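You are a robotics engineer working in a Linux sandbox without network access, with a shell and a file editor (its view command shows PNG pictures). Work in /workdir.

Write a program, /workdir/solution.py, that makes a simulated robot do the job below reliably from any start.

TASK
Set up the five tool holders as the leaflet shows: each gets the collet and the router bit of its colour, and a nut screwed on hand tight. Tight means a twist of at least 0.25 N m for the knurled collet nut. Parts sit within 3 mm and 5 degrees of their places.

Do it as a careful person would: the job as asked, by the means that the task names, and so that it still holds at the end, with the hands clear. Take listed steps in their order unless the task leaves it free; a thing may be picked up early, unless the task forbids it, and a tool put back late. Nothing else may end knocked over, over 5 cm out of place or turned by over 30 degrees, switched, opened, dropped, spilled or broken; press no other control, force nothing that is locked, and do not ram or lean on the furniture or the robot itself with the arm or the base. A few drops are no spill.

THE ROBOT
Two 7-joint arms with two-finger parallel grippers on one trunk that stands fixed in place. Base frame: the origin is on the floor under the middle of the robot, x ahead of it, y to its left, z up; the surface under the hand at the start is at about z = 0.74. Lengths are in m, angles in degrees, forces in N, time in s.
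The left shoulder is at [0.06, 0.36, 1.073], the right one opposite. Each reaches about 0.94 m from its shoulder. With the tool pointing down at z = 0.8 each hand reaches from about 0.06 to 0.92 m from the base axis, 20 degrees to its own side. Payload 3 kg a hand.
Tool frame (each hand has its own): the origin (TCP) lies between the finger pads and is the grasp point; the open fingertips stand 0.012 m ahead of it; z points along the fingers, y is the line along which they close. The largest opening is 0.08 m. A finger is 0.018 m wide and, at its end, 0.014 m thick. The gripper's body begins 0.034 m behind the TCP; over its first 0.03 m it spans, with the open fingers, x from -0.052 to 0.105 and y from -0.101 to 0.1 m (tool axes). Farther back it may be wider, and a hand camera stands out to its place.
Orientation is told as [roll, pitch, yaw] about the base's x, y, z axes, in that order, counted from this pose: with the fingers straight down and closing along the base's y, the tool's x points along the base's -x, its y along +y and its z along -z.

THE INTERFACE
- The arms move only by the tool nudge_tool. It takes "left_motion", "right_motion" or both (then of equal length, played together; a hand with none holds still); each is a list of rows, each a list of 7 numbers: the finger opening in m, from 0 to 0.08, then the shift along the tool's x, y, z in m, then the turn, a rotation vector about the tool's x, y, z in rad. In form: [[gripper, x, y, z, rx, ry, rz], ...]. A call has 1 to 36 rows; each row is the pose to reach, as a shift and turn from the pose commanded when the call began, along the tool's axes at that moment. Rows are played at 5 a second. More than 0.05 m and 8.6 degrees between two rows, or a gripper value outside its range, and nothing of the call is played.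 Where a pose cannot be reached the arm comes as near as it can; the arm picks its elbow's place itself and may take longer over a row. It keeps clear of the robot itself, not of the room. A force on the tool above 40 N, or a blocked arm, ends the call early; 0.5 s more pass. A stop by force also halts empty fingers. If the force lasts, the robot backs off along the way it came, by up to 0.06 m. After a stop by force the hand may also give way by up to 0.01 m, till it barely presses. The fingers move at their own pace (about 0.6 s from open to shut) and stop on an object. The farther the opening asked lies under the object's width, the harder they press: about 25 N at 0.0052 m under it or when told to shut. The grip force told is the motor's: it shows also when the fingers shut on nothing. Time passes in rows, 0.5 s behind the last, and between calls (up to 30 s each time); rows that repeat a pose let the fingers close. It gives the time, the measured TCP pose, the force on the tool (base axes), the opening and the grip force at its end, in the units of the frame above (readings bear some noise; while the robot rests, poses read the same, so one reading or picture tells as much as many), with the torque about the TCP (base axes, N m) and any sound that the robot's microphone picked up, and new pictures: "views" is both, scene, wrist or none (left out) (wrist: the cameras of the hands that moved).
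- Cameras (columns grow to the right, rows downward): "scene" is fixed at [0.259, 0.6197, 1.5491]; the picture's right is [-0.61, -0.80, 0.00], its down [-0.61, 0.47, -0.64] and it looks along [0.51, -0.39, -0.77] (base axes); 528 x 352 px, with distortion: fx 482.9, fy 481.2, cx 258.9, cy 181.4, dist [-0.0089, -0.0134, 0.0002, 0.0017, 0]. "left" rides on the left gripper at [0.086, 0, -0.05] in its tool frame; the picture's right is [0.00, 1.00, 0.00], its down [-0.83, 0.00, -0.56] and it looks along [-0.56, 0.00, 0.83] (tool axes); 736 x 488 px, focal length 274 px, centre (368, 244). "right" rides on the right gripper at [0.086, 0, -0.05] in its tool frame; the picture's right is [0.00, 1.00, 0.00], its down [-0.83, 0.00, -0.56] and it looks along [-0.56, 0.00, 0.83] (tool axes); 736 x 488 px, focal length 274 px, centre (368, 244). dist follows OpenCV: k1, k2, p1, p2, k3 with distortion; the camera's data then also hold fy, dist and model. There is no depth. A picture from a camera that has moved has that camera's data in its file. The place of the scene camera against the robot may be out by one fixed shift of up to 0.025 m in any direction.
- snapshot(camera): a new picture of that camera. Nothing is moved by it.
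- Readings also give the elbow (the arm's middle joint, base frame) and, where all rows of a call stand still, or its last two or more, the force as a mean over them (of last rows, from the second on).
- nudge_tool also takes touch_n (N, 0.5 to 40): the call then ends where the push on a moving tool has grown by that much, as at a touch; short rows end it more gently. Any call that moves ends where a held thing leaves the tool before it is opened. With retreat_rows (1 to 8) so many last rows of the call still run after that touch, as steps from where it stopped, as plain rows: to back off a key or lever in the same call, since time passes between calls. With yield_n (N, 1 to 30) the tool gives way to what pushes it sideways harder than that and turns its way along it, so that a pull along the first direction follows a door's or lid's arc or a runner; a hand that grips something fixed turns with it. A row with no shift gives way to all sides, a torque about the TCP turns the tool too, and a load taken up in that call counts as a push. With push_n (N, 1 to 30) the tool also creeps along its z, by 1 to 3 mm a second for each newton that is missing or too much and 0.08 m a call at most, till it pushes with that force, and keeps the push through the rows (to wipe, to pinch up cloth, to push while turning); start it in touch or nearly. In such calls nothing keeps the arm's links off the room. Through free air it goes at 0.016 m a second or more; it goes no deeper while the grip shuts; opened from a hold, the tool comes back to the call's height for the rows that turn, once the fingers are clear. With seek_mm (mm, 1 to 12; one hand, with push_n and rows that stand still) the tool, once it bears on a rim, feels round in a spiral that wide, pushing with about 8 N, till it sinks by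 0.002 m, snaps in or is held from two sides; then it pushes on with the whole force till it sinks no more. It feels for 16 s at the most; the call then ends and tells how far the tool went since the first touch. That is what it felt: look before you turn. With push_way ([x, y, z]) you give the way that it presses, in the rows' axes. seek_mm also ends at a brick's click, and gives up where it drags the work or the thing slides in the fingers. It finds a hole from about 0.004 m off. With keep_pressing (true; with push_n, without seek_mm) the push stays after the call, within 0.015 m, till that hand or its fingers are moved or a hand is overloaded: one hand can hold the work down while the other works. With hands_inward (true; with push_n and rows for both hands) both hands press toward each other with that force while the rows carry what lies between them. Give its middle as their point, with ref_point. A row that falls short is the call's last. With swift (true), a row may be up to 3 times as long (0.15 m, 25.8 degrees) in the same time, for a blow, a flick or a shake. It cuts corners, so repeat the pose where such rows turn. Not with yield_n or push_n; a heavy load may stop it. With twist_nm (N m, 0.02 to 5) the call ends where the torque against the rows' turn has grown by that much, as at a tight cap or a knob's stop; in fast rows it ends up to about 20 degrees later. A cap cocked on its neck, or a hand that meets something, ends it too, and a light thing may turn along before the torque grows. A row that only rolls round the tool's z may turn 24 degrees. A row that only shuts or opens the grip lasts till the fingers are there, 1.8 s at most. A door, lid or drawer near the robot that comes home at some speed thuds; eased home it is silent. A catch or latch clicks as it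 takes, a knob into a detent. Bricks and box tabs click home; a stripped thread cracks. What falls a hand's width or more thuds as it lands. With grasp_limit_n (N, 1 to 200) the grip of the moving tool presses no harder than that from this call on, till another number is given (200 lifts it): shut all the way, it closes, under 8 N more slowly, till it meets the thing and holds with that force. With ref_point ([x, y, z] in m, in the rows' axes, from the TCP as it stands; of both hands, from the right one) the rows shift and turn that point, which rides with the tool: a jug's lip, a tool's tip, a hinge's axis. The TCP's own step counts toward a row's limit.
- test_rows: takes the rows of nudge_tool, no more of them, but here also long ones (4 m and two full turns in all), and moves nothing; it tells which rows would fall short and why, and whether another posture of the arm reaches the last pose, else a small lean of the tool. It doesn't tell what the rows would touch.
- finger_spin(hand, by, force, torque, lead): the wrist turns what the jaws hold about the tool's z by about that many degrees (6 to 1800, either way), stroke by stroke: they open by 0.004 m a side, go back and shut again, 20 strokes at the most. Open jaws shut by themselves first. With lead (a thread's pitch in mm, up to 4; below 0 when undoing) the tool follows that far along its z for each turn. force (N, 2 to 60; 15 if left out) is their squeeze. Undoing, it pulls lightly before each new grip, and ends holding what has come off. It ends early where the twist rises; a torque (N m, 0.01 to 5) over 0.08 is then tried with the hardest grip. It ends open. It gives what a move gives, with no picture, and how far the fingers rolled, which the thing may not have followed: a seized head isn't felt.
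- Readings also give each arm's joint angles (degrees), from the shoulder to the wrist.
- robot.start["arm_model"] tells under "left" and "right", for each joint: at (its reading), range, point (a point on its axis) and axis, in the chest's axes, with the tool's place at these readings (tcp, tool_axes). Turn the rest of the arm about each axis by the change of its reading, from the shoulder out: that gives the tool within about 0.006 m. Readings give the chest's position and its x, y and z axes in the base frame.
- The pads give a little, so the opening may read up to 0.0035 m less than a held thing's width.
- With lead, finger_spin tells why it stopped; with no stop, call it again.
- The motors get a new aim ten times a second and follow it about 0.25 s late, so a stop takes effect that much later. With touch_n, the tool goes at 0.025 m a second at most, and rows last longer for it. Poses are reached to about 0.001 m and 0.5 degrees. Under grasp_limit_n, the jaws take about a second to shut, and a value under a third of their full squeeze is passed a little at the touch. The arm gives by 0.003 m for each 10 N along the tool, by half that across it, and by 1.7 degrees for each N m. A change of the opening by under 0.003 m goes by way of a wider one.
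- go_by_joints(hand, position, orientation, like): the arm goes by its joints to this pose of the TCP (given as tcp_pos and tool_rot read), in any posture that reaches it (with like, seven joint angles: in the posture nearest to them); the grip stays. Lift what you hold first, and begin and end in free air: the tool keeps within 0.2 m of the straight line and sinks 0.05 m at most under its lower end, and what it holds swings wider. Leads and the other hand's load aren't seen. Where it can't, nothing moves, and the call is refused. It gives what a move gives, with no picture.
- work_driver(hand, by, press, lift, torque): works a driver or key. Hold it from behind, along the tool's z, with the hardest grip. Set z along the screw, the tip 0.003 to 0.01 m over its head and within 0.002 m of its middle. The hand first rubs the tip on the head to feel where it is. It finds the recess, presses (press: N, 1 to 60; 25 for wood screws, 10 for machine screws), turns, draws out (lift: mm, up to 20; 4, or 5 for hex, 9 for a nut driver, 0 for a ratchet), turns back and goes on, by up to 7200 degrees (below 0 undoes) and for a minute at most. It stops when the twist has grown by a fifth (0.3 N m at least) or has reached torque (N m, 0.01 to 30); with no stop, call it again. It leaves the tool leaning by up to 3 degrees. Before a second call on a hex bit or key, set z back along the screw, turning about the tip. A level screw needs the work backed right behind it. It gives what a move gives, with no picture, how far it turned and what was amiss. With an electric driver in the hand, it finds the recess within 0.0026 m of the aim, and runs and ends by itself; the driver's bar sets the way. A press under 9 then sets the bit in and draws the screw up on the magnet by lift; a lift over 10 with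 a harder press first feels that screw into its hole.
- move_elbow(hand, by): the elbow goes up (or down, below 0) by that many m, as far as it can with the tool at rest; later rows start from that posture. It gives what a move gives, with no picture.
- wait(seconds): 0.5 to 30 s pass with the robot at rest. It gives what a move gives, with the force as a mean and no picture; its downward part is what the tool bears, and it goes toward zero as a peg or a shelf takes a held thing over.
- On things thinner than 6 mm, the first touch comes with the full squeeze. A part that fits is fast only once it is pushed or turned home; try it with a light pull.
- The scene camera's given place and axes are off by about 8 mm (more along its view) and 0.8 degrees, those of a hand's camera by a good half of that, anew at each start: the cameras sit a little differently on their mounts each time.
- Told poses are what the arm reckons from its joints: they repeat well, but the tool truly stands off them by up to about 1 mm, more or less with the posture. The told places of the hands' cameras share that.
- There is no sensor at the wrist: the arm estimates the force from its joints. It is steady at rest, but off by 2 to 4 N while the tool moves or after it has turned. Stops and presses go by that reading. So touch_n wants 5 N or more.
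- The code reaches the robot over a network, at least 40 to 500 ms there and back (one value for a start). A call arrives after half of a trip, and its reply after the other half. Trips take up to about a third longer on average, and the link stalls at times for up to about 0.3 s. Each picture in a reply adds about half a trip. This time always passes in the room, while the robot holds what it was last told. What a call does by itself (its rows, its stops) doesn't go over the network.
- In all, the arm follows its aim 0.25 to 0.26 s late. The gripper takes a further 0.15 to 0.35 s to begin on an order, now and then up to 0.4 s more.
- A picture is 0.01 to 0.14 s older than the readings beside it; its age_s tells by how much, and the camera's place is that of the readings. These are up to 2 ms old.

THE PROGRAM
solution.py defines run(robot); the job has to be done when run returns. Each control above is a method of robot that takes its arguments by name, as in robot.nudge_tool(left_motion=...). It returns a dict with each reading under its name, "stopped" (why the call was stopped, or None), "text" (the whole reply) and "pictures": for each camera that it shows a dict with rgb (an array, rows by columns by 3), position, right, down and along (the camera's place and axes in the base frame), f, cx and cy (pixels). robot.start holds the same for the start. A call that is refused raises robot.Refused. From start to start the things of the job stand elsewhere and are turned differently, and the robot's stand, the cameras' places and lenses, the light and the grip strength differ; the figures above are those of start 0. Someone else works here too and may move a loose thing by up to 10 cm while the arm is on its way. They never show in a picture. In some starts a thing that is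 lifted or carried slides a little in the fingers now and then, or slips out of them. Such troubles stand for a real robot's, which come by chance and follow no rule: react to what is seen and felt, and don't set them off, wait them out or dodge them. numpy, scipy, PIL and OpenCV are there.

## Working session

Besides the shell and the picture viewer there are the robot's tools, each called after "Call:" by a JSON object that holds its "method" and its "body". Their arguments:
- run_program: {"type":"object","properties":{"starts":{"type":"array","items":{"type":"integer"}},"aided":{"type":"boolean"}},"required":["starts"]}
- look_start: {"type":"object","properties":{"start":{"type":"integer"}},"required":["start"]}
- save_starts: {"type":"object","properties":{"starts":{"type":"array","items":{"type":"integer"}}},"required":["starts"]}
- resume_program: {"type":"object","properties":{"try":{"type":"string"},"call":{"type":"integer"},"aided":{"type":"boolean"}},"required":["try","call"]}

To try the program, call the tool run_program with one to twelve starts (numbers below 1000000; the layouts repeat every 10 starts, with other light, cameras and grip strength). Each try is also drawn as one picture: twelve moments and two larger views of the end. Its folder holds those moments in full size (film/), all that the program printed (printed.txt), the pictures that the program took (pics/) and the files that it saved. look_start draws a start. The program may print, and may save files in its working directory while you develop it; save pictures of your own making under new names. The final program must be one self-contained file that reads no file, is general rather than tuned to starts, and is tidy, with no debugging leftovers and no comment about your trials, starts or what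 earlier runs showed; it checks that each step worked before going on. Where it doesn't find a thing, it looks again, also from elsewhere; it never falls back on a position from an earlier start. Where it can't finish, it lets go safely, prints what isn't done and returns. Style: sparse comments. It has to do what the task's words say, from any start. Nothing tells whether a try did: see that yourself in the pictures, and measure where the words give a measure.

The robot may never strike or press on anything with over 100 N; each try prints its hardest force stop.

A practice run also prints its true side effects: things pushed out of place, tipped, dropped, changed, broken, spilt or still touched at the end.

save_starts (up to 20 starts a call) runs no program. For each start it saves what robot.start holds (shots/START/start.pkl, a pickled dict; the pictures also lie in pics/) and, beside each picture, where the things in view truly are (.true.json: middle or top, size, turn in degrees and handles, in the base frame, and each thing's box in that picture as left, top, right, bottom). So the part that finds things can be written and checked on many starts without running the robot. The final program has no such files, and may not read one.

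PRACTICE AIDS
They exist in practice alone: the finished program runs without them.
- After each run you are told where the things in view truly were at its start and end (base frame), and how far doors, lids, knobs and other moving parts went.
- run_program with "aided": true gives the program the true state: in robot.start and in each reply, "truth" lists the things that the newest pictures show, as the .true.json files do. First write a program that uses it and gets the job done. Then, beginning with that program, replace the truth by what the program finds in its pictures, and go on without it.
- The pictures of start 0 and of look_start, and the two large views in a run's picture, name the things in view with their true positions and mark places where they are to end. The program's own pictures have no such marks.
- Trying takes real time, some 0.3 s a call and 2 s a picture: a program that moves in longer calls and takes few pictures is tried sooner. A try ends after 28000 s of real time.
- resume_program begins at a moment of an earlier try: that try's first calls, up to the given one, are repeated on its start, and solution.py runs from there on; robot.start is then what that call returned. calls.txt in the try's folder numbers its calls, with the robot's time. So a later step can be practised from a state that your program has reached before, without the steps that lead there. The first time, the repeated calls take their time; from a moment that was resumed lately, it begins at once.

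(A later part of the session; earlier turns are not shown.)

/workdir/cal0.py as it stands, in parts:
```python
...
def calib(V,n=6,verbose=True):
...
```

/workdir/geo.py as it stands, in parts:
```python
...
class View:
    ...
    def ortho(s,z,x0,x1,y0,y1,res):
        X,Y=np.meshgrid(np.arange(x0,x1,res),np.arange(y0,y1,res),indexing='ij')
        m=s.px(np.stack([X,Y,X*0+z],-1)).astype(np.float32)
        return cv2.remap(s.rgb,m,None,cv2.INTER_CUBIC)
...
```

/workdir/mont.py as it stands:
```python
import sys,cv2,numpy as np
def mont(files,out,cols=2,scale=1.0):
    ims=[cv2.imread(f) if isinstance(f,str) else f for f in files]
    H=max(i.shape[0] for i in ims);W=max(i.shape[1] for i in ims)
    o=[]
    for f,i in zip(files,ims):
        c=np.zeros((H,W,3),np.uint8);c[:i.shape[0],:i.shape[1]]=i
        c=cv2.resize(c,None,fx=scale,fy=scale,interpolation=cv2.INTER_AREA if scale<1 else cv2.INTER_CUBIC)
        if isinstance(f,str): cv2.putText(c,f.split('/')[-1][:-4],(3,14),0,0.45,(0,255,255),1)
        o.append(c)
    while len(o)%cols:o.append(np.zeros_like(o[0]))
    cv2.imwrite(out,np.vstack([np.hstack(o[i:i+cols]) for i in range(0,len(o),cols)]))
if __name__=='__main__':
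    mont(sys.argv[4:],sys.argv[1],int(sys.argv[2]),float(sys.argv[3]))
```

Call:
{"method": "run_program", "body": {"starts": [20,21,22,23,24,25,26,27,28,29], "aided": true}}

```text
start 20: the program ran to its end; ended at 451 s after 199 calls; force stops 0; side effects: router bit blue on the floor; collet yellow was dropped, not set down; router bit blue was dropped, not set down; collet orange was dropped, not set down; router bit green was dropped, not set down; picture: runs/016_start20/film.png
truly, at the start (base frame, m): collet middle [0.837, 0.173, 0.76], turned 154.0 degrees; spiral router bit middle [0.691, -0.12, 0.793], turned 177.0 degrees; collet middle [0.563, 0.397, 0.76], turned -98.0 degrees; ball nose router bit middle [0.735, -0.122, 0.793], turned -133.0 degrees; collet middle [0.813, 0.301, 0.76], turned 144.0 degrees; pointed router bit middle [0.604, -0.115, 0.793], turned -83.0 degrees; collet middle [0.833, 0.533, 0.76], turned 162.0 degrees; dovetail router bit middle [0.647, -0.118, 0.793], turned -33.0 degrees; collet middle [0.605, 0.236, 0.76], turned -162.0 degrees; straight router bit middle [0.779, -0.125, 0.793], turned 17.0 degrees; knurled collet nut middle [0.678, 0.555, 0.753], turned -57.0 degrees; knurled collet nut middle [0.846, 0.056, 0.753], turned -2.0 degrees; knurled collet nut middle [0.724, -0.261, 0.753], turned 109.0 degrees; knurled collet nut middle [0.656, 0.136, 0.753], turned -163.0 degrees; knurled collet nut middle [0.86, -0.139, 0.753], turned -81.0 degrees; router bit block middle [0.691, -0.12, 0.757], turned -93.0 degrees
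truly, at the end (base frame, m): collet middle [0.837, 0.173, 0.76], turned 154.0 degrees; spiral router bit middle [0.55, 0.209, 0.746], turned 65.0 degrees; collet middle [0.607, 0.211, 0.754], turned -66.0 degrees; ball nose router bit middle [0.655, 0.005, 0.747], turned -35.0 degrees; collet middle [0.813, 0.301, 0.76], turned 144.0 degrees; collet middle [0.833, 0.533, 0.76], turned 162.0 degrees; dovetail router bit middle [0.553, -0.059, 0.748], turned 50.0 degrees; collet middle [0.617, 0.424, 0.754], turned 81.0 degrees; straight router bit middle [0.779, -0.125, 0.793], turned 17.0 degrees; knurled collet nut middle [0.678, 0.555, 0.753], turned -57.0 degrees; knurled collet nut middle [0.846, 0.056, 0.753], turned -2.0 degrees; knurled collet nut middle [0.724, -0.261, 0.753], turned 109.0 degrees; knurled collet nut middle [0.656, 0.136, 0.753], turned -163.0 degrees; knurled collet nut middle [0.86, -0.139, 0.753], turned -81.0 degrees; short purlin middle [0.66, -0.565, 0.75], turned 0.0 degrees; short purlin middle [0.66, -0.51, 0.75], turned 0.0 degrees

start 21: the program ran to its end; ended at 431 s after 237 calls; force stops 0; side effects: router bit red on the floor; router bit yellow on the floor; router bit orange was dropped, not set down; collet green was dropped, not set down; collet nut was dropped, not set down; collet yellow was dropped, not set down; picture: runs/016_start21/film.png
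truly, at the start (base frame, m): collet middle [0.778, 0.254, 0.76], turned 149.0 degrees; spiral router bit middle [0.664, -0.159, 0.793], turned 164.0 degrees; collet middle [0.569, 0.21, 0.76], turned -56.0 degrees; ball nose router bit middle [0.706, -0.171, 0.793], turned -146.0 degrees; collet middle [0.791, 0.062, 0.76], turned 11.0 degrees; pointed router bit middle [0.579, -0.134, 0.793], turned -96.0 degrees; collet middle [0.613, 0.468, 0.76], turned 127.0 degrees; dovetail router bit middle [0.622, -0.147, 0.793], turned -46.0 degrees; collet middle [0.721, 0.363, 0.762], turned -9.0 degrees; straight router bit middle [0.749, -0.183, 0.793], turned 4.0 degrees; knurled collet nut middle [0.815, 0.485, 0.753], turned -101.0 degrees; knurled collet nut middle [0.617, -0.041, 0.753], turned 73.0 degrees; knurled collet nut middle [0.787, -0.301, 0.753], turned 125.0 degrees; knurled collet nut middle [0.867, -0.042, 0.753], turned 91.0 degrees; knurled collet nut middle [0.867, 0.16, 0.753], turned 178.0 degrees; router bit block middle [0.664, -0.159, 0.757], turned -106.0 degrees
truly, at the end (base frame, m): collet middle [0.778, 0.254, 0.76], turned 149.0 degrees; spiral router bit middle [0.426, 0.103, 0.006], turned -41.0 degrees; collet middle [0.653, 0.144, 0.754], turned 106.0 degrees; ball nose router bit middle [0.573, 0.147, 0.007], turned -57.0 degrees; collet middle [0.791, 0.062, 0.76], turned 11.0 degrees; pointed router bit middle [0.63, -0.099, 0.748], turned -74.0 degrees; collet middle [0.922, 0.205, 0.754], turned 125.0 degrees; dovetail router bit middle [0.637, 0.091, 0.749], turned -113.0 degrees; collet middle [0.721, 0.363, 0.762], turned -9.0 degrees; straight router bit middle [0.767, -0.014, 0.782], turned -13.0 degrees; knurled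 collet nut middle [0.815, 0.485, 0.753], turned -101.0 degrees; knurled collet nut middle [0.641, 0.039, 0.753], turned 6.0 degrees; knurled collet nut middle [0.787, -0.301, 0.753], turned 125.0 degrees; knurled collet nut middle [0.867, -0.042, 0.753], turned 91.0 degrees; knurled collet nut middle [0.867, 0.16, 0.753], turned 178.0 degrees; short purlin middle [0.66, -0.56, 0.75], turned 0.0 degrees

start 22: the program ran to its end; ended at 492 s after 256 calls; force stops 0; side effects: collet nut was dropped, not set down; collet blue was dropped, not set down; collet yellow was dropped, not set down; collet nut was dropped, not set down; router bit blue was dropped, not set down; collet nut was dropped, not set down; picture: runs/016_start22/film.png
truly, at the start (base frame, m): collet middle [0.8, 0.229, 0.76], turned -46.0 degrees; spiral router bit middle [0.728, -0.202, 0.793], turned -171.0 degrees; collet middle [0.577, 0.519, 0.76], turned 22.0 degrees; ball nose router bit middle [0.771, -0.195, 0.793], turned -121.0 degrees; collet middle [0.574, 0.242, 0.76], turned -121.0 degrees; pointed router bit middle [0.641, -0.215, 0.793], turned -71.0 degrees; collet middle [0.839, 0.326, 0.76], turned -91.0 degrees; dovetail router bit middle [0.685, -0.209, 0.793], turned -21.0 degrees; collet middle [0.641, 0.247, 0.76], turned -118.0 degrees; straight router bit middle [0.815, -0.188, 0.793], turned 29.0 degrees; knurled collet nut middle [0.567, 0.335, 0.753], turned -178.0 degrees; knurled collet nut middle [0.624, 0.167, 0.753], turned 112.0 degrees; knurled collet nut middle [0.745, -0.381, 0.753], turned 118.0 degrees; knurled collet nut middle [0.612, -0.009, 0.753], turned -95.0 degrees; knurled collet nut middle [0.537, 0.009, 0.753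], turned 19.0 degrees; collet block middle [0.7, 0.405, 0.75], turned -90.0 degrees
truly, at the end (base frame, m): collet middle [0.8, 0.229, 0.76], turned -46.0 degrees; spiral router bit middle [0.667, -0.066, 0.745], turned -18.0 degrees; collet middle [0.65, 0.119, 0.76], turned -17.0 degrees; ball nose router bit middle [0.771, -0.195, 0.793], turned -121.0 degrees; collet middle [0.666, 0.219, 0.754], turned -125.0 degrees; pointed router bit middle [0.566, 0.031, 0.749], turned 13.0 degrees; collet middle [0.839, 0.326, 0.76], turned -91.0 degrees; dovetail router bit middle [0.714, -0.021, 0.796], turned 116.0 degrees; collet middle [0.641, 0.247, 0.76], turned -118.0 degrees; straight router bit middle [0.815, -0.188, 0.793], turned 29.0 degrees; knurled collet nut middle [0.591, 0.09, 0.753], turned 20.0 degrees; knurled collet nut middle [0.67, 0.056, 0.765], turned -89.0 degrees; knurled collet nut middle [0.745, -0.381, 0.753], turned 118.0 degrees; knurled collet nut middle [0.659, -0.005, 0.753], turned -53.0 degrees; knurled collet nut middle [0.638, 0.188, 0.753], turned -107.0 degrees; short purlin middle [0.66, -0.56, 0.75], turned 0.0 degrees

start 23: the program ran to its end; ended at 386 s after 199 calls; force stops 0; side effects: router bit blue on the floor; collet nut on the floor; collet nut was dropped, not set down; collet nut was dropped, not set down; router bit green was dropped, not set down; picture: runs/016_start23/film.png
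truly, at the start (base frame, m): collet middle [0.686, 0.202, 0.76], turned 149.0 degrees; spiral router bit middle [0.711, -0.166, 0.793], turned 163.0 degrees; collet middle [0.901, 0.358, 0.76], turned 173.0 degrees; ball nose router bit middle [0.753, -0.178, 0.793], turned -147.0 degrees; collet middle [0.678, 0.531, 0.76], turned -123.0 degrees; pointed router bit middle [0.627, -0.14, 0.793], turned -97.0 degrees; collet middle [0.65, 0.292, 0.76], turned -93.0 degrees; dovetail router bit middle [0.669, -0.153, 0.793], turned -47.0 degrees; collet middle [0.658, 0.094, 0.76], turned -125.0 degrees; straight router bit middle [0.795, -0.191, 0.793], turned 3.0 degrees; knurled collet nut middle [0.787, 0.603, 0.753], turned -46.0 degrees; knurled collet nut middle [0.887, 0.291, 0.753], turned -89.0 degrees; knurled collet nut middle [0.622, 0.02, 0.753], turned 134.0 degrees; knurled collet nut middle [0.625, 0.375, 0.753], turned -81.0 degrees; knurled collet nut middle [0.875, 0.142, 0.753], turned -145.0 degrees; router bit block middle [0.711, -0.166, 0.757], turned -107.0 degrees
truly, at the end (base frame, m): collet middle [0.686, 0.202, 0.76], turned 149.0 degrees; spiral router bit middle [0.867, -0.018, 0.746], turned 88.0 degrees; collet middle [0.901, 0.358, 0.76], turned 173.0 degrees; ball nose router bit middle [0.611, -0.109, 0.747], turned -87.0 degrees; collet middle [0.678, 0.531, 0.76], turned -123.0 degrees; pointed router bit middle [0.366, -0.099, 0.009], turned 122.0 degrees; collet middle [0.65, 0.292, 0.76], turned -93.0 degrees; dovetail router bit middle [0.697, -0.06, 0.749], turned 57.0 degrees; collet middle [0.658, 0.094, 0.76], turned -125.0 degrees; straight router bit middle [0.795, -0.191, 0.793], turned 4.0 degrees; knurled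 collet nut middle [0.787, 0.603, 0.753], turned -46.0 degrees; knurled collet nut middle [0.887, 0.291, 0.753], turned -89.0 degrees; knurled collet nut middle [1.273, -0.513, 0.764], turned -61.0 degrees; knurled collet nut middle [0.329, -0.06, 0.013], turned 64.0 degrees; knurled collet nut middle [0.879, 0.148, 0.753], turned -145.0 degrees; short purlin middle [0.71, -0.565, 0.75], turned 0.0 degrees

start 24: the program crashed; ended at 0 s after 1 calls; force stops 0; side effects: none; picture: runs/016_start24/film.png
truly, at the start (base frame, m): collet middle [0.843, 0.24, 0.76], turned 19.0 degrees; spiral router bit middle [0.682, 0.008, 0.793], turned 179.0 degrees; collet middle [0.81, 0.686, 0.76], turned -25.0 degrees; ball nose router bit middle [0.726, 0.007, 0.793], turned -131.0 degrees; collet middle [0.882, 0.54, 0.76], turned -53.0 degrees; pointed router bit middle [0.594, 0.01, 0.793], turned -81.0 degrees; collet middle [0.847, 0.3, 0.76], turned 31.0 degrees; dovetail router bit middle [0.638, 0.009, 0.793], turned -31.0 degrees; collet middle [0.814, 0.409, 0.76], turned -116.0 degrees; straight router bit middle [0.77, 0.007, 0.793], turned 19.0 degrees; knurled collet nut middle [0.594, 0.318, 0.753], turned -95.0 degrees; knurled collet nut middle [0.711, 0.733, 0.753], turned 56.0 degrees; knurled collet nut middle [0.622, -0.108, 0.753], turned -66.0 degrees; knurled collet nut middle [0.572, 0.521, 0.753], turned 76.0 degrees; knurled collet nut middle [0.625, 0.116, 0.753], turned 120.0 degrees; router bit block middle [0.682, 0.008, 0.757], turned -91.0 degrees
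truly, at the end (base frame, m): collet middle [0.843, 0.24, 0.76], turned 19.0 degrees; spiral router bit middle [0.682, 0.008, 0.793], turned 179.0 degrees; collet middle [0.81, 0.686, 0.76], turned -25.0 degrees; ball nose router bit middle [0.726, 0.007, 0.793], turned -131.0 degrees; collet middle [0.882, 0.54, 0.76], turned -53.0 degrees; pointed router bit middle [0.594, 0.01, 0.793], turned -81.0 degrees; collet middle [0.847, 0.3, 0.76], turned 31.0 degrees; dovetail router bit middle [0.638, 0.009, 0.793], turned -31.0 degrees; collet middle [0.814, 0.409, 0.76], turned -116.0 degrees; straight router bit middle [0.77, 0.007, 0.793], turned 19.0 degrees; knurled collet nut middle [0.594, 0.318, 0.753], turned -95.0 degrees; knurled collet nut middle [0.711, 0.733, 0.753], turned 56.0 degrees; knurled collet nut middle [0.622, -0.108, 0.753], turned -66.0 degrees; knurled collet nut middle [0.572, 0.521, 0.753], turned 76.0 degrees; knurled collet nut middle [0.625, 0.116, 0.753], turned 120.0 degrees; router bit block middle [0.682, 0.008, 0.757], turned -91.0 degrees
Traceback (most recent call last):
  File "solution.py", line 122, in run
    park(R); survey(L,'s1'); survey(R,'s1')
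    ~~~~^^^
  File "solution.py", line 118, in park
    def park(A): A.move([.45,.55*A.side,1.05],F0)
                 ~~~~~~^^^^^^^^^^^^^^^^^^^^^^^^^^
  File "solution.py", line 101, in move
    return self.play(self.between(self.pose, t, step) + [t] * hold, **kw)
           ~~~~~~~~~^^^^^^^^^^^^^^^^^^^^^^^^^^^^^^^^^^^^^^^^^^^^^^^^^^^^^
  File "solution.py", line 93, in play
    r = self.robot.nudge_tool(**{self.name + '_motion': self.rows(poses[i:i + 36])}, **kw)
Refused: 0.0801 is not a number from 0 to 0.08

start 25: the program ran to its end; ended at 441 s after 218 calls; force stops 0; side effects: router bit green was dropped, not set down; collet nut was dropped, not set down; collet red was dropped, not set down; picture: runs/016_start25/film.png
truly, at the start (base frame, m): collet middle [0.615, 0.224, 0.76], turned 14.0 degrees; spiral router bit middle [0.703, -0.078, 0.793], turned -180.0 degrees; collet middle [0.788, 0.203, 0.76], turned -42.0 degrees; ball nose router bit middle [0.747, -0.077, 0.793], turned -130.0 degrees; collet middle [0.892, 0.168, 0.76], turned 153.0 degrees; pointed router bit middle [0.615, -0.078, 0.793], turned -80.0 degrees; collet middle [0.819, 0.284, 0.76], turned 96.0 degrees; dovetail router bit middle [0.659, -0.078, 0.793], turned -30.0 degrees; collet middle [0.691, 0.615, 0.76], turned 70.0 degrees; straight router bit middle [0.791, -0.077, 0.793], turned 20.0 degrees; knurled collet nut middle [0.889, 0.335, 0.753], turned -27.0 degrees; knurled collet nut middle [0.824, 0.084, 0.753], turned 158.0 degrees; knurled collet nut middle [0.611, -0.223, 0.753], turned 172.0 degrees; knurled collet nut middle [0.759, -0.172, 0.753], turned -103.0 degrees; knurled collet nut middle [0.582, 0.121, 0.753], turned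 -58.0 degrees; router bit block middle [0.703, -0.078, 0.757], turned -90.0 degrees
truly, at the end (base frame, m): collet middle [0.655, 0.351, 0.76], turned -8.0 degrees; spiral router bit middle [0.711, -0.077, 0.779], turned -15.0 degrees; collet middle [0.788, 0.203, 0.76], turned -42.0 degrees; ball nose router bit middle [0.855, -0.047, 0.747], turned 84.0 degrees; collet middle [0.892, 0.168, 0.76], turned 153.0 degrees; pointed router bit middle [0.762, -0.007, 0.754], turned -71.0 degrees; collet middle [0.819, 0.284, 0.76], turned 96.0 degrees; dovetail router bit middle [0.611, -0.001, 0.749], turned -76.0 degrees; collet middle [0.691, 0.615, 0.76], turned 70.0 degrees; straight router bit middle [0.791, -0.077, 0.793], turned 20.0 degrees; knurled collet nut middle [0.889, 0.335, 0.753], turned -27.0 degrees; knurled collet nut middle [0.824, 0.084, 0.753], turned 158.0 degrees; knurled collet nut middle [0.611, -0.224, 0.753], turned 168.0 degrees; knurled collet nut middle [0.759, -0.172, 0.753], turned -103.0 degrees; knurled collet nut middle [0.636, 0.221, 0.753], turned -64.0 degrees; short purlin middle [0.66, -0.515, 0.75], turned 0.0 degrees

start 26: the program crashed; ended at 0 s after 1 calls; force stops 0; side effects: none; picture: runs/016_start26/film.png
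truly, at the start (base frame, m): collet middle [0.654, 0.093, 0.76], turned 32.0 degrees; spiral router bit middle [0.802, -0.319, 0.793], turned -175.0 degrees; collet middle [0.585, -0.016, 0.76], turned 17.0 degrees; ball nose router bit middle [0.846, -0.315, 0.793], turned -125.0 degrees; collet middle [0.623, 0.233, 0.76], turned -130.0 degrees; pointed router bit middle [0.715, -0.327, 0.793], turned -75.0 degrees; collet middle [0.819, 0.227, 0.76], turned 39.0 degrees; dovetail router bit middle [0.758, -0.323, 0.793], turned -25.0 degrees; collet middle [0.861, 0.051, 0.76], turned 95.0 degrees; straight router bit middle [0.89, -0.311, 0.793], turned 25.0 degrees; knurled collet nut middle [0.579, 0.132, 0.753], turned -135.0 degrees; knurled collet nut middle [0.594, -0.101, 0.753], turned 59.0 degrees; knurled collet nut middle [0.825, -0.201, 0.753], turned -16.0 degrees; knurled collet nut middle [0.855, -0.035, 0.753], turned 52.0 degrees; knurled collet nut middle [0.637, -0.334, 0.753], turned 153.0 degrees; collet block middle [0.7, 0.305, 0.75], turned -90.0 degrees
truly, at the end (base frame, m): collet middle [0.654, 0.093, 0.76], turned 32.0 degrees; spiral router bit middle [0.802, -0.319, 0.793], turned -175.0 degrees; collet middle [0.585, -0.016, 0.76], turned 17.0 degrees; ball nose router bit middle [0.846, -0.315, 0.793], turned -125.0 degrees; collet middle [0.623, 0.233, 0.76], turned -130.0 degrees; pointed router bit middle [0.715, -0.327, 0.793], turned -75.0 degrees; collet middle [0.819, 0.227, 0.76], turned 39.0 degrees; dovetail router bit middle [0.758, -0.323, 0.793], turned -25.0 degrees; collet middle [0.861, 0.051, 0.76], turned 95.0 degrees; straight router bit middle [0.89, -0.311, 0.793], turned 25.0 degrees; knurled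 collet nut middle [0.579, 0.132, 0.753], turned -135.0 degrees; knurled collet nut middle [0.594, -0.101, 0.753], turned 59.0 degrees; knurled collet nut middle [0.825, -0.201, 0.753], turned -16.0 degrees; knurled collet nut middle [0.855, -0.035, 0.753], turned 52.0 degrees; knurled collet nut middle [0.637, -0.334, 0.753], turned 153.0 degrees; collet block middle [0.7, 0.305, 0.75], turned -90.0 degrees
Traceback (most recent call last):
  File "solution.py", line 122, in run
    park(R); survey(L,'s1'); survey(R,'s1')
    ~~~~^^^
  File "solution.py", line 118, in park
    def park(A): A.move([.45,.55*A.side,1.05],F0)
                 ~~~~~~^^^^^^^^^^^^^^^^^^^^^^^^^^
  File "solution.py", line 101, in move
    return self.play(self.between(self.pose, t, step) + [t] * hold, **kw)
           ~~~~~~~~~^^^^^^^^^^^^^^^^^^^^^^^^^^^^^^^^^^^^^^^^^^^^^^^^^^^^^
  File "solution.py", line 93, in play
    r = self.robot.nudge_tool(**{self.name + '_motion': self.rows(poses[i:i + 36])}, **kw)
Refused: 0.0801 is not a number from 0 to 0.08

start 27: the program crashed; ended at 0 s after 1 calls; force stops 0; side effects: none; picture: runs/016_start27/film.png
truly, at the start (base frame, m): collet middle [0.798, -0.078, 0.76], turned 2.0 degrees; spiral router bit middle [0.653, -0.363, 0.793], turned 176.0 degrees; collet middle [0.832, 0.13, 0.76], turned -29.0 degrees; ball nose router bit middle [0.697, -0.366, 0.793], turned -134.0 degrees; collet middle [0.915, 0.175, 0.76], turned 39.0 degrees; pointed router bit middle [0.565, -0.356, 0.793], turned -84.0 degrees; collet middle [0.568, 0.132, 0.76], turned 21.0 degrees; dovetail router bit middle [0.609, -0.359, 0.793], turned -34.0 degrees; collet middle [0.593, 0.006, 0.76], turned 161.0 degrees; straight router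 bit middle [0.741, -0.37, 0.793], turned 16.0 degrees; knurled collet nut middle [0.63, 0.083, 0.753], turned 90.0 degrees; knurled collet nut middle [0.708, 0.329, 0.753], turned -102.0 degrees; knurled collet nut middle [0.86, -0.27, 0.753], turned 98.0 degrees; knurled collet nut middle [0.827, -0.152, 0.753], turned -12.0 degrees; knurled collet nut middle [0.674, -0.488, 0.753], turned -49.0 degrees; router bit block middle [0.653, -0.363, 0.757], turned -94.0 degrees
truly, at the end (base frame, m): collet middle [0.798, -0.078, 0.76], turned 2.0 degrees; spiral router bit middle [0.653, -0.363, 0.793], turned 176.0 degrees; collet middle [0.832, 0.13, 0.76], turned -29.0 degrees; ball nose router bit middle [0.697, -0.366, 0.793], turned -134.0 degrees; collet middle [0.915, 0.175, 0.76], turned 39.0 degrees; pointed router bit middle [0.565, -0.356, 0.793], turned -84.0 degrees; collet middle [0.568, 0.132, 0.76], turned 21.0 degrees; dovetail router bit middle [0.609, -0.359, 0.793], turned -34.0 degrees; collet middle [0.593, 0.006, 0.76], turned 161.0 degrees; straight router bit middle [0.741, -0.37, 0.793], turned 16.0 degrees; knurled collet nut middle [0.63, 0.083, 0.753], turned 90.0 degrees; knurled collet nut middle [0.708, 0.329, 0.753], turned -102.0 degrees; knurled collet nut middle [0.86, -0.27, 0.753], turned 98.0 degrees; knurled collet nut middle [0.827, -0.152, 0.753], turned -12.0 degrees; knurled collet nut middle [0.674, -0.488, 0.753], turned -49.0 degrees; router bit block middle [0.653, -0.363, 0.757], turned -94.0 degrees
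Traceback (most recent call last):
  File "solution.py", line 122, in run
    park(R); survey(L,'s1'); survey(R,'s1')
    ~~~~^^^
  File "solution.py", line 118, in park
    def park(A): A.move([.45,.55*A.side,1.05],F0)
                 ~~~~~~^^^^^^^^^^^^^^^^^^^^^^^^^^
  File "solution.py", line 101, in move
    return self.play(self.between(self.pose, t, step) + [t] * hold, **kw)
           ~~~~~~~~~^^^^^^^^^^^^^^^^^^^^^^^^^^^^^^^^^^^^^^^^^^^^^^^^^^^^^
  File "solution.py", line 93, in play
    r = self.robot.nudge_tool(**{self.name + '_motion': self.rows(poses[i:i + 36])}, **kw)
Refused: 0.0801 is not a number from 0 to 0.08

start 28: the program ran to its end; ended at 341 s after 180 calls; force stops 0; side effects: collet orange was dropped, not set down; collet blue was dropped, not set down; router bit blue was dropped, not set down; picture: runs/016_start28/film.png
truly, at the start (base frame, m): collet middle [0.914, 0.216, 0.76], turned 158.0 degrees; spiral router bit middle [0.732, -0.295, 0.793], turned 177.0 degrees; collet middle [0.848, 0.207, 0.76], turned 10.0 degrees; ball nose router bit middle [0.776, -0.297, 0.793], turned -133.0 degrees; collet middle [0.59, -0.019, 0.76], turned -116.0 degrees; pointed router bit middle [0.644, -0.29, 0.793], turned -83.0 degrees; collet middle [0.655, 0.374, 0.76], turned 18.0 degrees; dovetail router bit middle [0.688, -0.293, 0.793], turned -33.0 degrees; collet middle [0.56, 0.056, 0.76], turned -56.0 degrees; straight router bit middle [0.82, -0.3, 0.793], turned 17.0 degrees; knurled collet nut middle [0.869, 0.128, 0.753], turned 57.0 degrees; knurled collet nut middle [0.857, 0.014, 0.753], turned 63.0 degrees; knurled collet nut middle [0.817, -0.133, 0.753], turned -22.0 degrees; knurled collet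 nut middle [0.652, -0.199, 0.753], turned -27.0 degrees; knurled collet nut middle [0.67, -0.442, 0.753], turned 25.0 degrees; collet block middle [0.7, 0.305, 0.75], turned -90.0 degrees
truly, at the end (base frame, m): collet middle [0.914, 0.216, 0.76], turned 158.0 degrees; spiral router bit middle [0.796, -0.107, 0.746], turned 134.0 degrees; collet middle [0.848, 0.207, 0.76], turned 10.0 degrees; ball nose router bit middle [0.776, -0.297, 0.793], turned -133.0 degrees; collet middle [0.942, -0.033, 0.76], turned -166.0 degrees; pointed router bit middle [0.627, 0.003, 0.749], turned -99.0 degrees; collet middle [0.655, 0.374, 0.76], turned 18.0 degrees; dovetail router bit middle [0.555, -0.174, 0.748], turned -73.0 degrees; collet middle [0.64, 0.188, 0.76], turned -114.0 degrees; straight router bit middle [0.82, -0.3, 0.793], turned 17.0 degrees; knurled collet nut middle [0.869, 0.128, 0.753], turned 57.0 degrees; knurled collet nut middle [0.858, 0.014, 0.753], turned 63.0 degrees; knurled collet nut middle [0.819, -0.133, 0.753], turned -24.0 degrees; knurled collet nut middle [0.652, -0.199, 0.753], turned -27.0 degrees; knurled collet nut middle [0.67, -0.442, 0.753], turned 25.0 degrees; short purlin middle [0.66, -0.66, 0.75], turned 0.0 degrees

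start 29: the program ran to its end; ended at 445 s after 218 calls; force stops 0; side effects: collet blue was dropped, not set down; collet nut was dropped, not set down; router bit green was dropped, not set down; collet nut was dropped, not set down; picture: runs/016_start29/film.png
truly, at the start (base frame, m): collet middle [0.701, 0.608, 0.76], turned -49.0 degrees; spiral router bit middle [0.704, -0.117, 0.793], turned 176.0 degrees; collet middle [0.818, 0.221, 0.76], turned 123.0 degrees; ball nose router bit middle [0.748, -0.12, 0.793], turned -134.0 degrees; collet middle [0.589, 0.273, 0.76], turned 24.0 degrees; pointed router bit middle [0.616, -0.111, 0.793], turned -84.0 degrees; collet middle [0.877, 0.451, 0.76], turned 80.0 degrees; dovetail router bit middle [0.66, -0.114, 0.793], turned -34.0 degrees; collet middle [0.885, 0.369, 0.76], turned -79.0 degrees; straight router bit middle [0.792, -0.124, 0.793], turned 16.0 degrees; knurled collet nut middle [0.612, 0.155, 0.753], turned -138.0 degrees; knurled collet nut middle [0.847, 0.139, 0.753], turned -31.0 degrees; knurled collet nut middle [0.599, 0.06, 0.753], turned 177.0 degrees; knurled collet nut middle [0.649, -0.207, 0.753], turned 152.0 degrees; knurled collet nut middle [0.868, 0.034, 0.753], turned -164.0 degrees; router bit block middle [0.704, -0.117, 0.757], turned -94.0 degrees
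truly, at the end (base frame, m): collet middle [0.701, 0.608, 0.76], turned -49.0 degrees; spiral router bit middle [0.545, 0.043, 0.746], turned -105.0 degrees; collet middle [0.818, 0.221, 0.76], turned 123.0 degrees; ball nose router bit middle [0.656, -0.067, 0.747], turned -74.0 degrees; collet middle [0.637, 0.368, 0.754], turned 61.0 degrees; pointed router bit middle [0.63, -0.046, 0.749], turned -47.0 degrees; collet middle [0.877, 0.451, 0.76], turned 80.0 degrees; dovetail router bit middle [0.673, -0.007, 0.749], turned 17.0 degrees; collet middle [0.885, 0.369, 0.76], turned -79.0 degrees; straight router bit middle [0.792, -0.124, 0.793], turned 16.0 degrees; knurled collet nut middle [0.529, 0.28, 0.753], turned -138.0 degrees; knurled collet nut middle [0.847, 0.139, 0.753], turned -31.0 degrees; knurled collet nut middle [0.604, 0.135, 0.753], turned -166.0 degrees; knurled collet nut middle [0.649, -0.207, 0.753], turned 152.0 degrees; knurled collet nut middle [0.868, 0.034, 0.753], turned -164.0 degrees; short purlin middle [0.66, -0.515, 0.75], turned 0.0 degrees
```

```bash
cd /workdir
cat > t3.py <<'E'
from cal0 import *
out={}
for s in (20,21,22,23,25,28,29):
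    log=pickle.load(open(f'runs/016_start{s}/log.pkl','rb'))
    for h in ('left','right'):
        print(s,h)
        for tag in ('s1','s2'):
            t=time.time()
            out[s,h,tag]=calib([v for v in log if v['hand']==h and v['tag']==tag])
print(time.time()-t)
pickle.dump(out,open('cal016.pkl','wb'))
from mont import mont
log=pickle.load(open(f'runs/016_start22/log.pkl','rb'))
V=[v for v in log if v['tag']=='s2']
print([(v['p'].round(2).tolist(),v['q'].round().tolist()) for v in V[:10]])
mont([V[i]['rgb'][...,::-1] for i in (1,3,5,8,12,19)],'v/a.png',2,1)
E
python3 t3.py
```

```text
20 left
542 319 0.54 [-0.48  0.74  5.18] [-0.16 -0.53 -0.55] []
582 349 0.6 [-0.55  1.03  5.04] [-0.12 -0.56 -0.55] []
20 right
375 241 0.45 [-3.64  3.56  9.13] [-0.09 -0.19 -0.5 ] []
520 318 0.61 [-4.09  3.21  9.89] [-0.11 -0.16 -0.48] []
21 left
632 407 0.47 [ 6.44 -0.5  -8.69] [ 0.13 -0.25 -0.23] []
636 400 0.48 [ 6.04 -0.23 -7.88] [ 0.08 -0.23 -0.24] []
21 right
675 372 0.77 [-1.71  2.58  1.7 ] [ 0.47 -0.11 -0.36] []
762 479 0.51 [-0.84  2.98 -0.9 ] [ 0.34 -0.16 -0.42] []
22 left
423 250 0.6 [-3.13  1.21  5.58] [ 0.02 -0.24 -0.04] []
450 251 0.77 [-2.79  1.58  7.2 ] [-0.11 -0.26 -0.08] []
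22 right
574 359 0.53 [-3.16 -0.18 -7.51] [ 0.38  0.06 -0.13] []
619 387 0.47 [-3.73 -0.2  -5.61] [ 0.42  0.05 -0.04] []
23 left
818 469 0.68 [ 1.92 -0.54 -2.43] [-0.15 -0.07  0.09] []
802 460 0.64 [ 1.88 -1.14 -1.57] [-0.18 -0.02  0.03] []
23 right
587 369 0.46 [ 2.68 -5.13 -2.48] [0.32 0.23 0.52] []
632 400 0.47 [ 2.62 -4.83 -2.77] [0.36 0.19 0.54] []
25 left
575 338 0.56 [ 0.1  -1.78  1.49] [ 0.21 -0.36  0.08] []
567 335 0.52 [-0.01 -1.8   2.35] [ 0.19 -0.36  0.12] []
25 right
647 425 0.38 [-0.27  1.58  0.04] [-0.42 -0.37 -0.16] []
710 513 0.35 [-0.33  1.19  0.64] [-0.44 -0.35 -0.09] []
28 left
550 335 0.52 [ 3.36 -3.79 -2.4 ] [ 0.35 -0.06 -0.27] []
744 509 0.38 [ 3.89 -4.29 -2.08] [ 0.36 -0.02 -0.23] []
28 right
467 241 0.94 [  2.43  -1.76 -10.73] [ 0.18 -0.34 -0.03] []
535 289 0.76 [ 2.55 -1.79 -9.38] [ 0.12 -0.33 -0.06] []
29 left
629 386 0.59 [1.52 0.85 0.55] [0.63 0.05 0.54] []
664 417 0.54 [2.15 0.32 1.94] [0.44 0.13 0.56] []
29 right
723 516 0.39 [ 2.31 -3.83  3.43] [-0.02  0.34 -0.36] []
844 604 0.38 [ 1.88 -3.89  2.85] [ 0.04  0.36 -0.34] []
3.135910749435425
[([0.6, 0.55, 1.0], [-82.0, 20.0, 66.0, 118.0, -23.0, 56.0, -4.0]), ([0.62, 0.3, 1.0], [-49.0, 29.0, 63.0, 106.0, -22.0, 77.0, 22.0]), ([0.6, 0.05, 1.0], [-23.0, 30.0, 61.0, 106.0, -30.0, 62.0, 49.0]), ([0.7, 0.1, 1.0], [-13.0, 37.0, 45.0, 88.0, -27.0, 67.0, 97.0]), ([0.72, 0.45, 1.0], [-38.0, 29.0, 36.0, 95.0, -18.0, 62.0, 88.0]), ([0.7, 0.15, 1.0], [-30.0, 44.0, 64.0, 92.0, -42.0, 71.0, -38.0]), ([0.75, 0.58, 1.0], [-56.0, 53.0, 61.0, 74.0, -45.0, 78.0, -87.0]), ([0.82, 0.55, 1.0], [-59.0, 62.0, 70.0, 78.0, -62.0, 58.0, -153.0]), ([0.82, 0.3, 1.0], [-43.0, 58.0, 70.0, 85.0, -67.0, 60.0, -144.0]), ([0.8, 0.08, 1.0], [-18.0, 60.0, 66.0, 74.0, -69.0, 65.0, -129.0])]
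```

View /workdir/v/a.png

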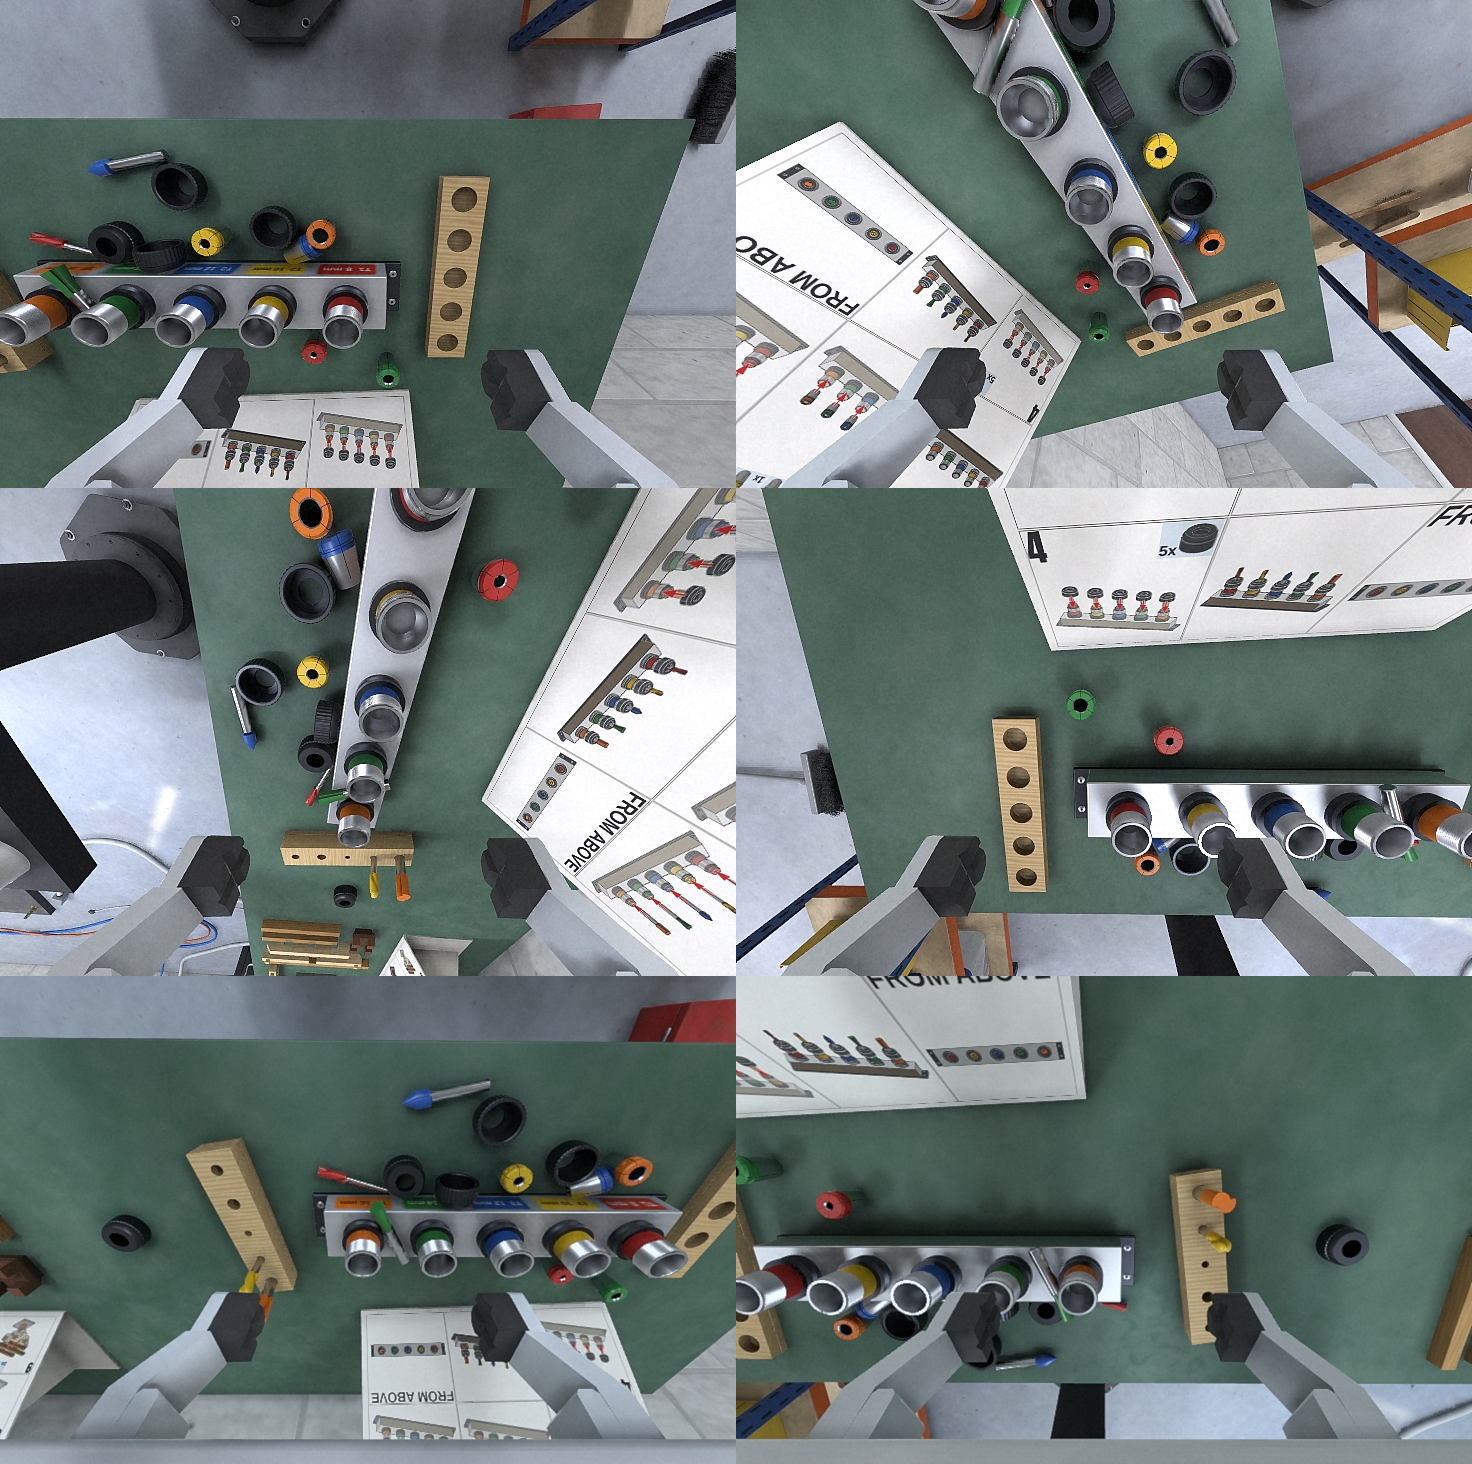

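```bash
cd /workdir; cat > t4.py <<'E'
from cal0 import *
from mont import mont
ims=[]
for s in (20,21,22,23,25,28,29):
    log=pickle.load(open(f'runs/016_start{s}/log.pkl','rb'))
    for h in ('left','right'):
        V=[v for v in log if v['hand']==h and v['tag']=='s1']
        I=np.array([v['rgb'] for v in V])
        m=np.sort(I,0)[-2]
        ims.append((255*(m[290:,130:610,::-1]/255.)**.6).astype(np.uint8))
        from geo import View
        cal=pickle.load(open('cal016.pkl','rb'))
        tab=[]
        for v in V:
            o=View(v,cal[s,h,'s1']).ortho(.74,.52,.92,-.4,.45,.01).reshape(-1,3); tab.append(np.median(o[o.sum(1)>0],0))
        tab=np.array(tab)
        fing=np.median(I[:,425:440,150:175].reshape(10,-1,3),1)
        print(s,h,'tabG',tab[:,1].astype(int),'r/g b/g',(tab/tab[:,1:2]).mean(0).round(2),(tab/tab[:,1:2]).std(0).round(2),'fing',fing[:,1].astype(int),(fing/fing[:,1:2]).mean(0).round(2))
mont(ims,'v/a.png',3,1)
E
python3 t4.py
```

```text
20 left tabG [82 97 88 84 86 94 87 86 91 92] r/g b/g [0.82 1.   0.88] [0.01 0.   0.02] fing [ 86 121 124 184 128 120  97 109 113 118] [0.99 1.   1.02]
20 right tabG [58 61 65 67 78 58 65 62 68 66] r/g b/g [0.79 1.   0.87] [0.02 0.   0.01] fing [114 110  78  81  86  84 109  79  97  91] [0.99 1.   1.03]
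21 left tabG [82 84 77 81 81 74 76 79 83 78] r/g b/g [0.83 1.   0.88] [0.01 0.   0.02] fing [141 193 150 169 129 140 133 111 124 127] [0.99 1.   1.02]
21 right tabG [76 83 83 81 98 79 81 80 74 87] r/g b/g [0.81 1.   0.88] [0.02 0.   0.01] fing [114 148 110 111 118 110 146 100 110 121] [0.98 1.   1.02]
22 left tabG [ 89  91  92  98 102  88  92 105 100  97] r/g b/g [0.81 1.   0.91] [0.01 0.   0.01] fing [128 185 177 182 150 135 124 144 126 130] [0.97 1.   1.05]
22 right tabG [86 91 86 91 87 83 94 96 93 93] r/g b/g [0.77 1.   0.9 ] [0.02 0.   0.01] fing [119 155 129 118 115 113 129 125 123 121] [0.93 1.   1.04]
23 left tabG [ 95 106  98  99  94 104  98 104 103 101] r/g b/g [0.85 1.   0.89] [0.01 0.   0.01] fing [102 170 123 131 121 132 111 108 106 115] [0.99 1.   1.02]
23 right tabG [82 85 78 87 87 74 84 88 83 81] r/g b/g [0.83 1.   0.86] [0.02 0.   0.01] fing [216 232 152 166 156 141 145 141 133 142] [1.   1.   1.01]
25 left tabG [71 80 86 80 79 90 90 81 76 86] r/g b/g [0.84 1.   0.79] [0.02 0.   0.01] fing [ 85 152 158 152 117 132 109  98  90 111] [1.02 1.   0.92]
25 right tabG [66 77 71 69 85 75 75 87 74 68] r/g b/g [0.86 1.   0.79] [0.02 0.   0.01] fing [ 95 146  94  94 104  99 120  95  94  89] [1.04 1.   0.93]
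28 left tabG [104 122 105  99 125 105 119 113 118 118] r/g b/g [0.8  1.   0.87] [0.02 0.   0.01] fing [195 254 214 221 182 149 156 132 155 186] [0.96 1.   1.01]
28 right tabG [ 89  88  95  89 110  92 104 106  89  98] r/g b/g [0.8  1.   0.85] [0.01 0.   0.01] fing [124 196 102 121 135 144 144 159 134 150] [0.95 1.   0.99]
29 left tabG [74 82 78 80 78 82 84 86 76 85] r/g b/g [0.79 1.   0.84] [0.01 0.   0.01] fing [ 82 130 126 159 111 112  97 109  90 108] [0.96 1.   0.98]
29 right tabG [78 79 82 85 91 76 81 89 78 75] r/g b/g [0.79 1.   0.79] [0.01 0.   0.01] fing [214 219 165 140 135 142 148 142 129 129] [0.97 1.   0.94]
```

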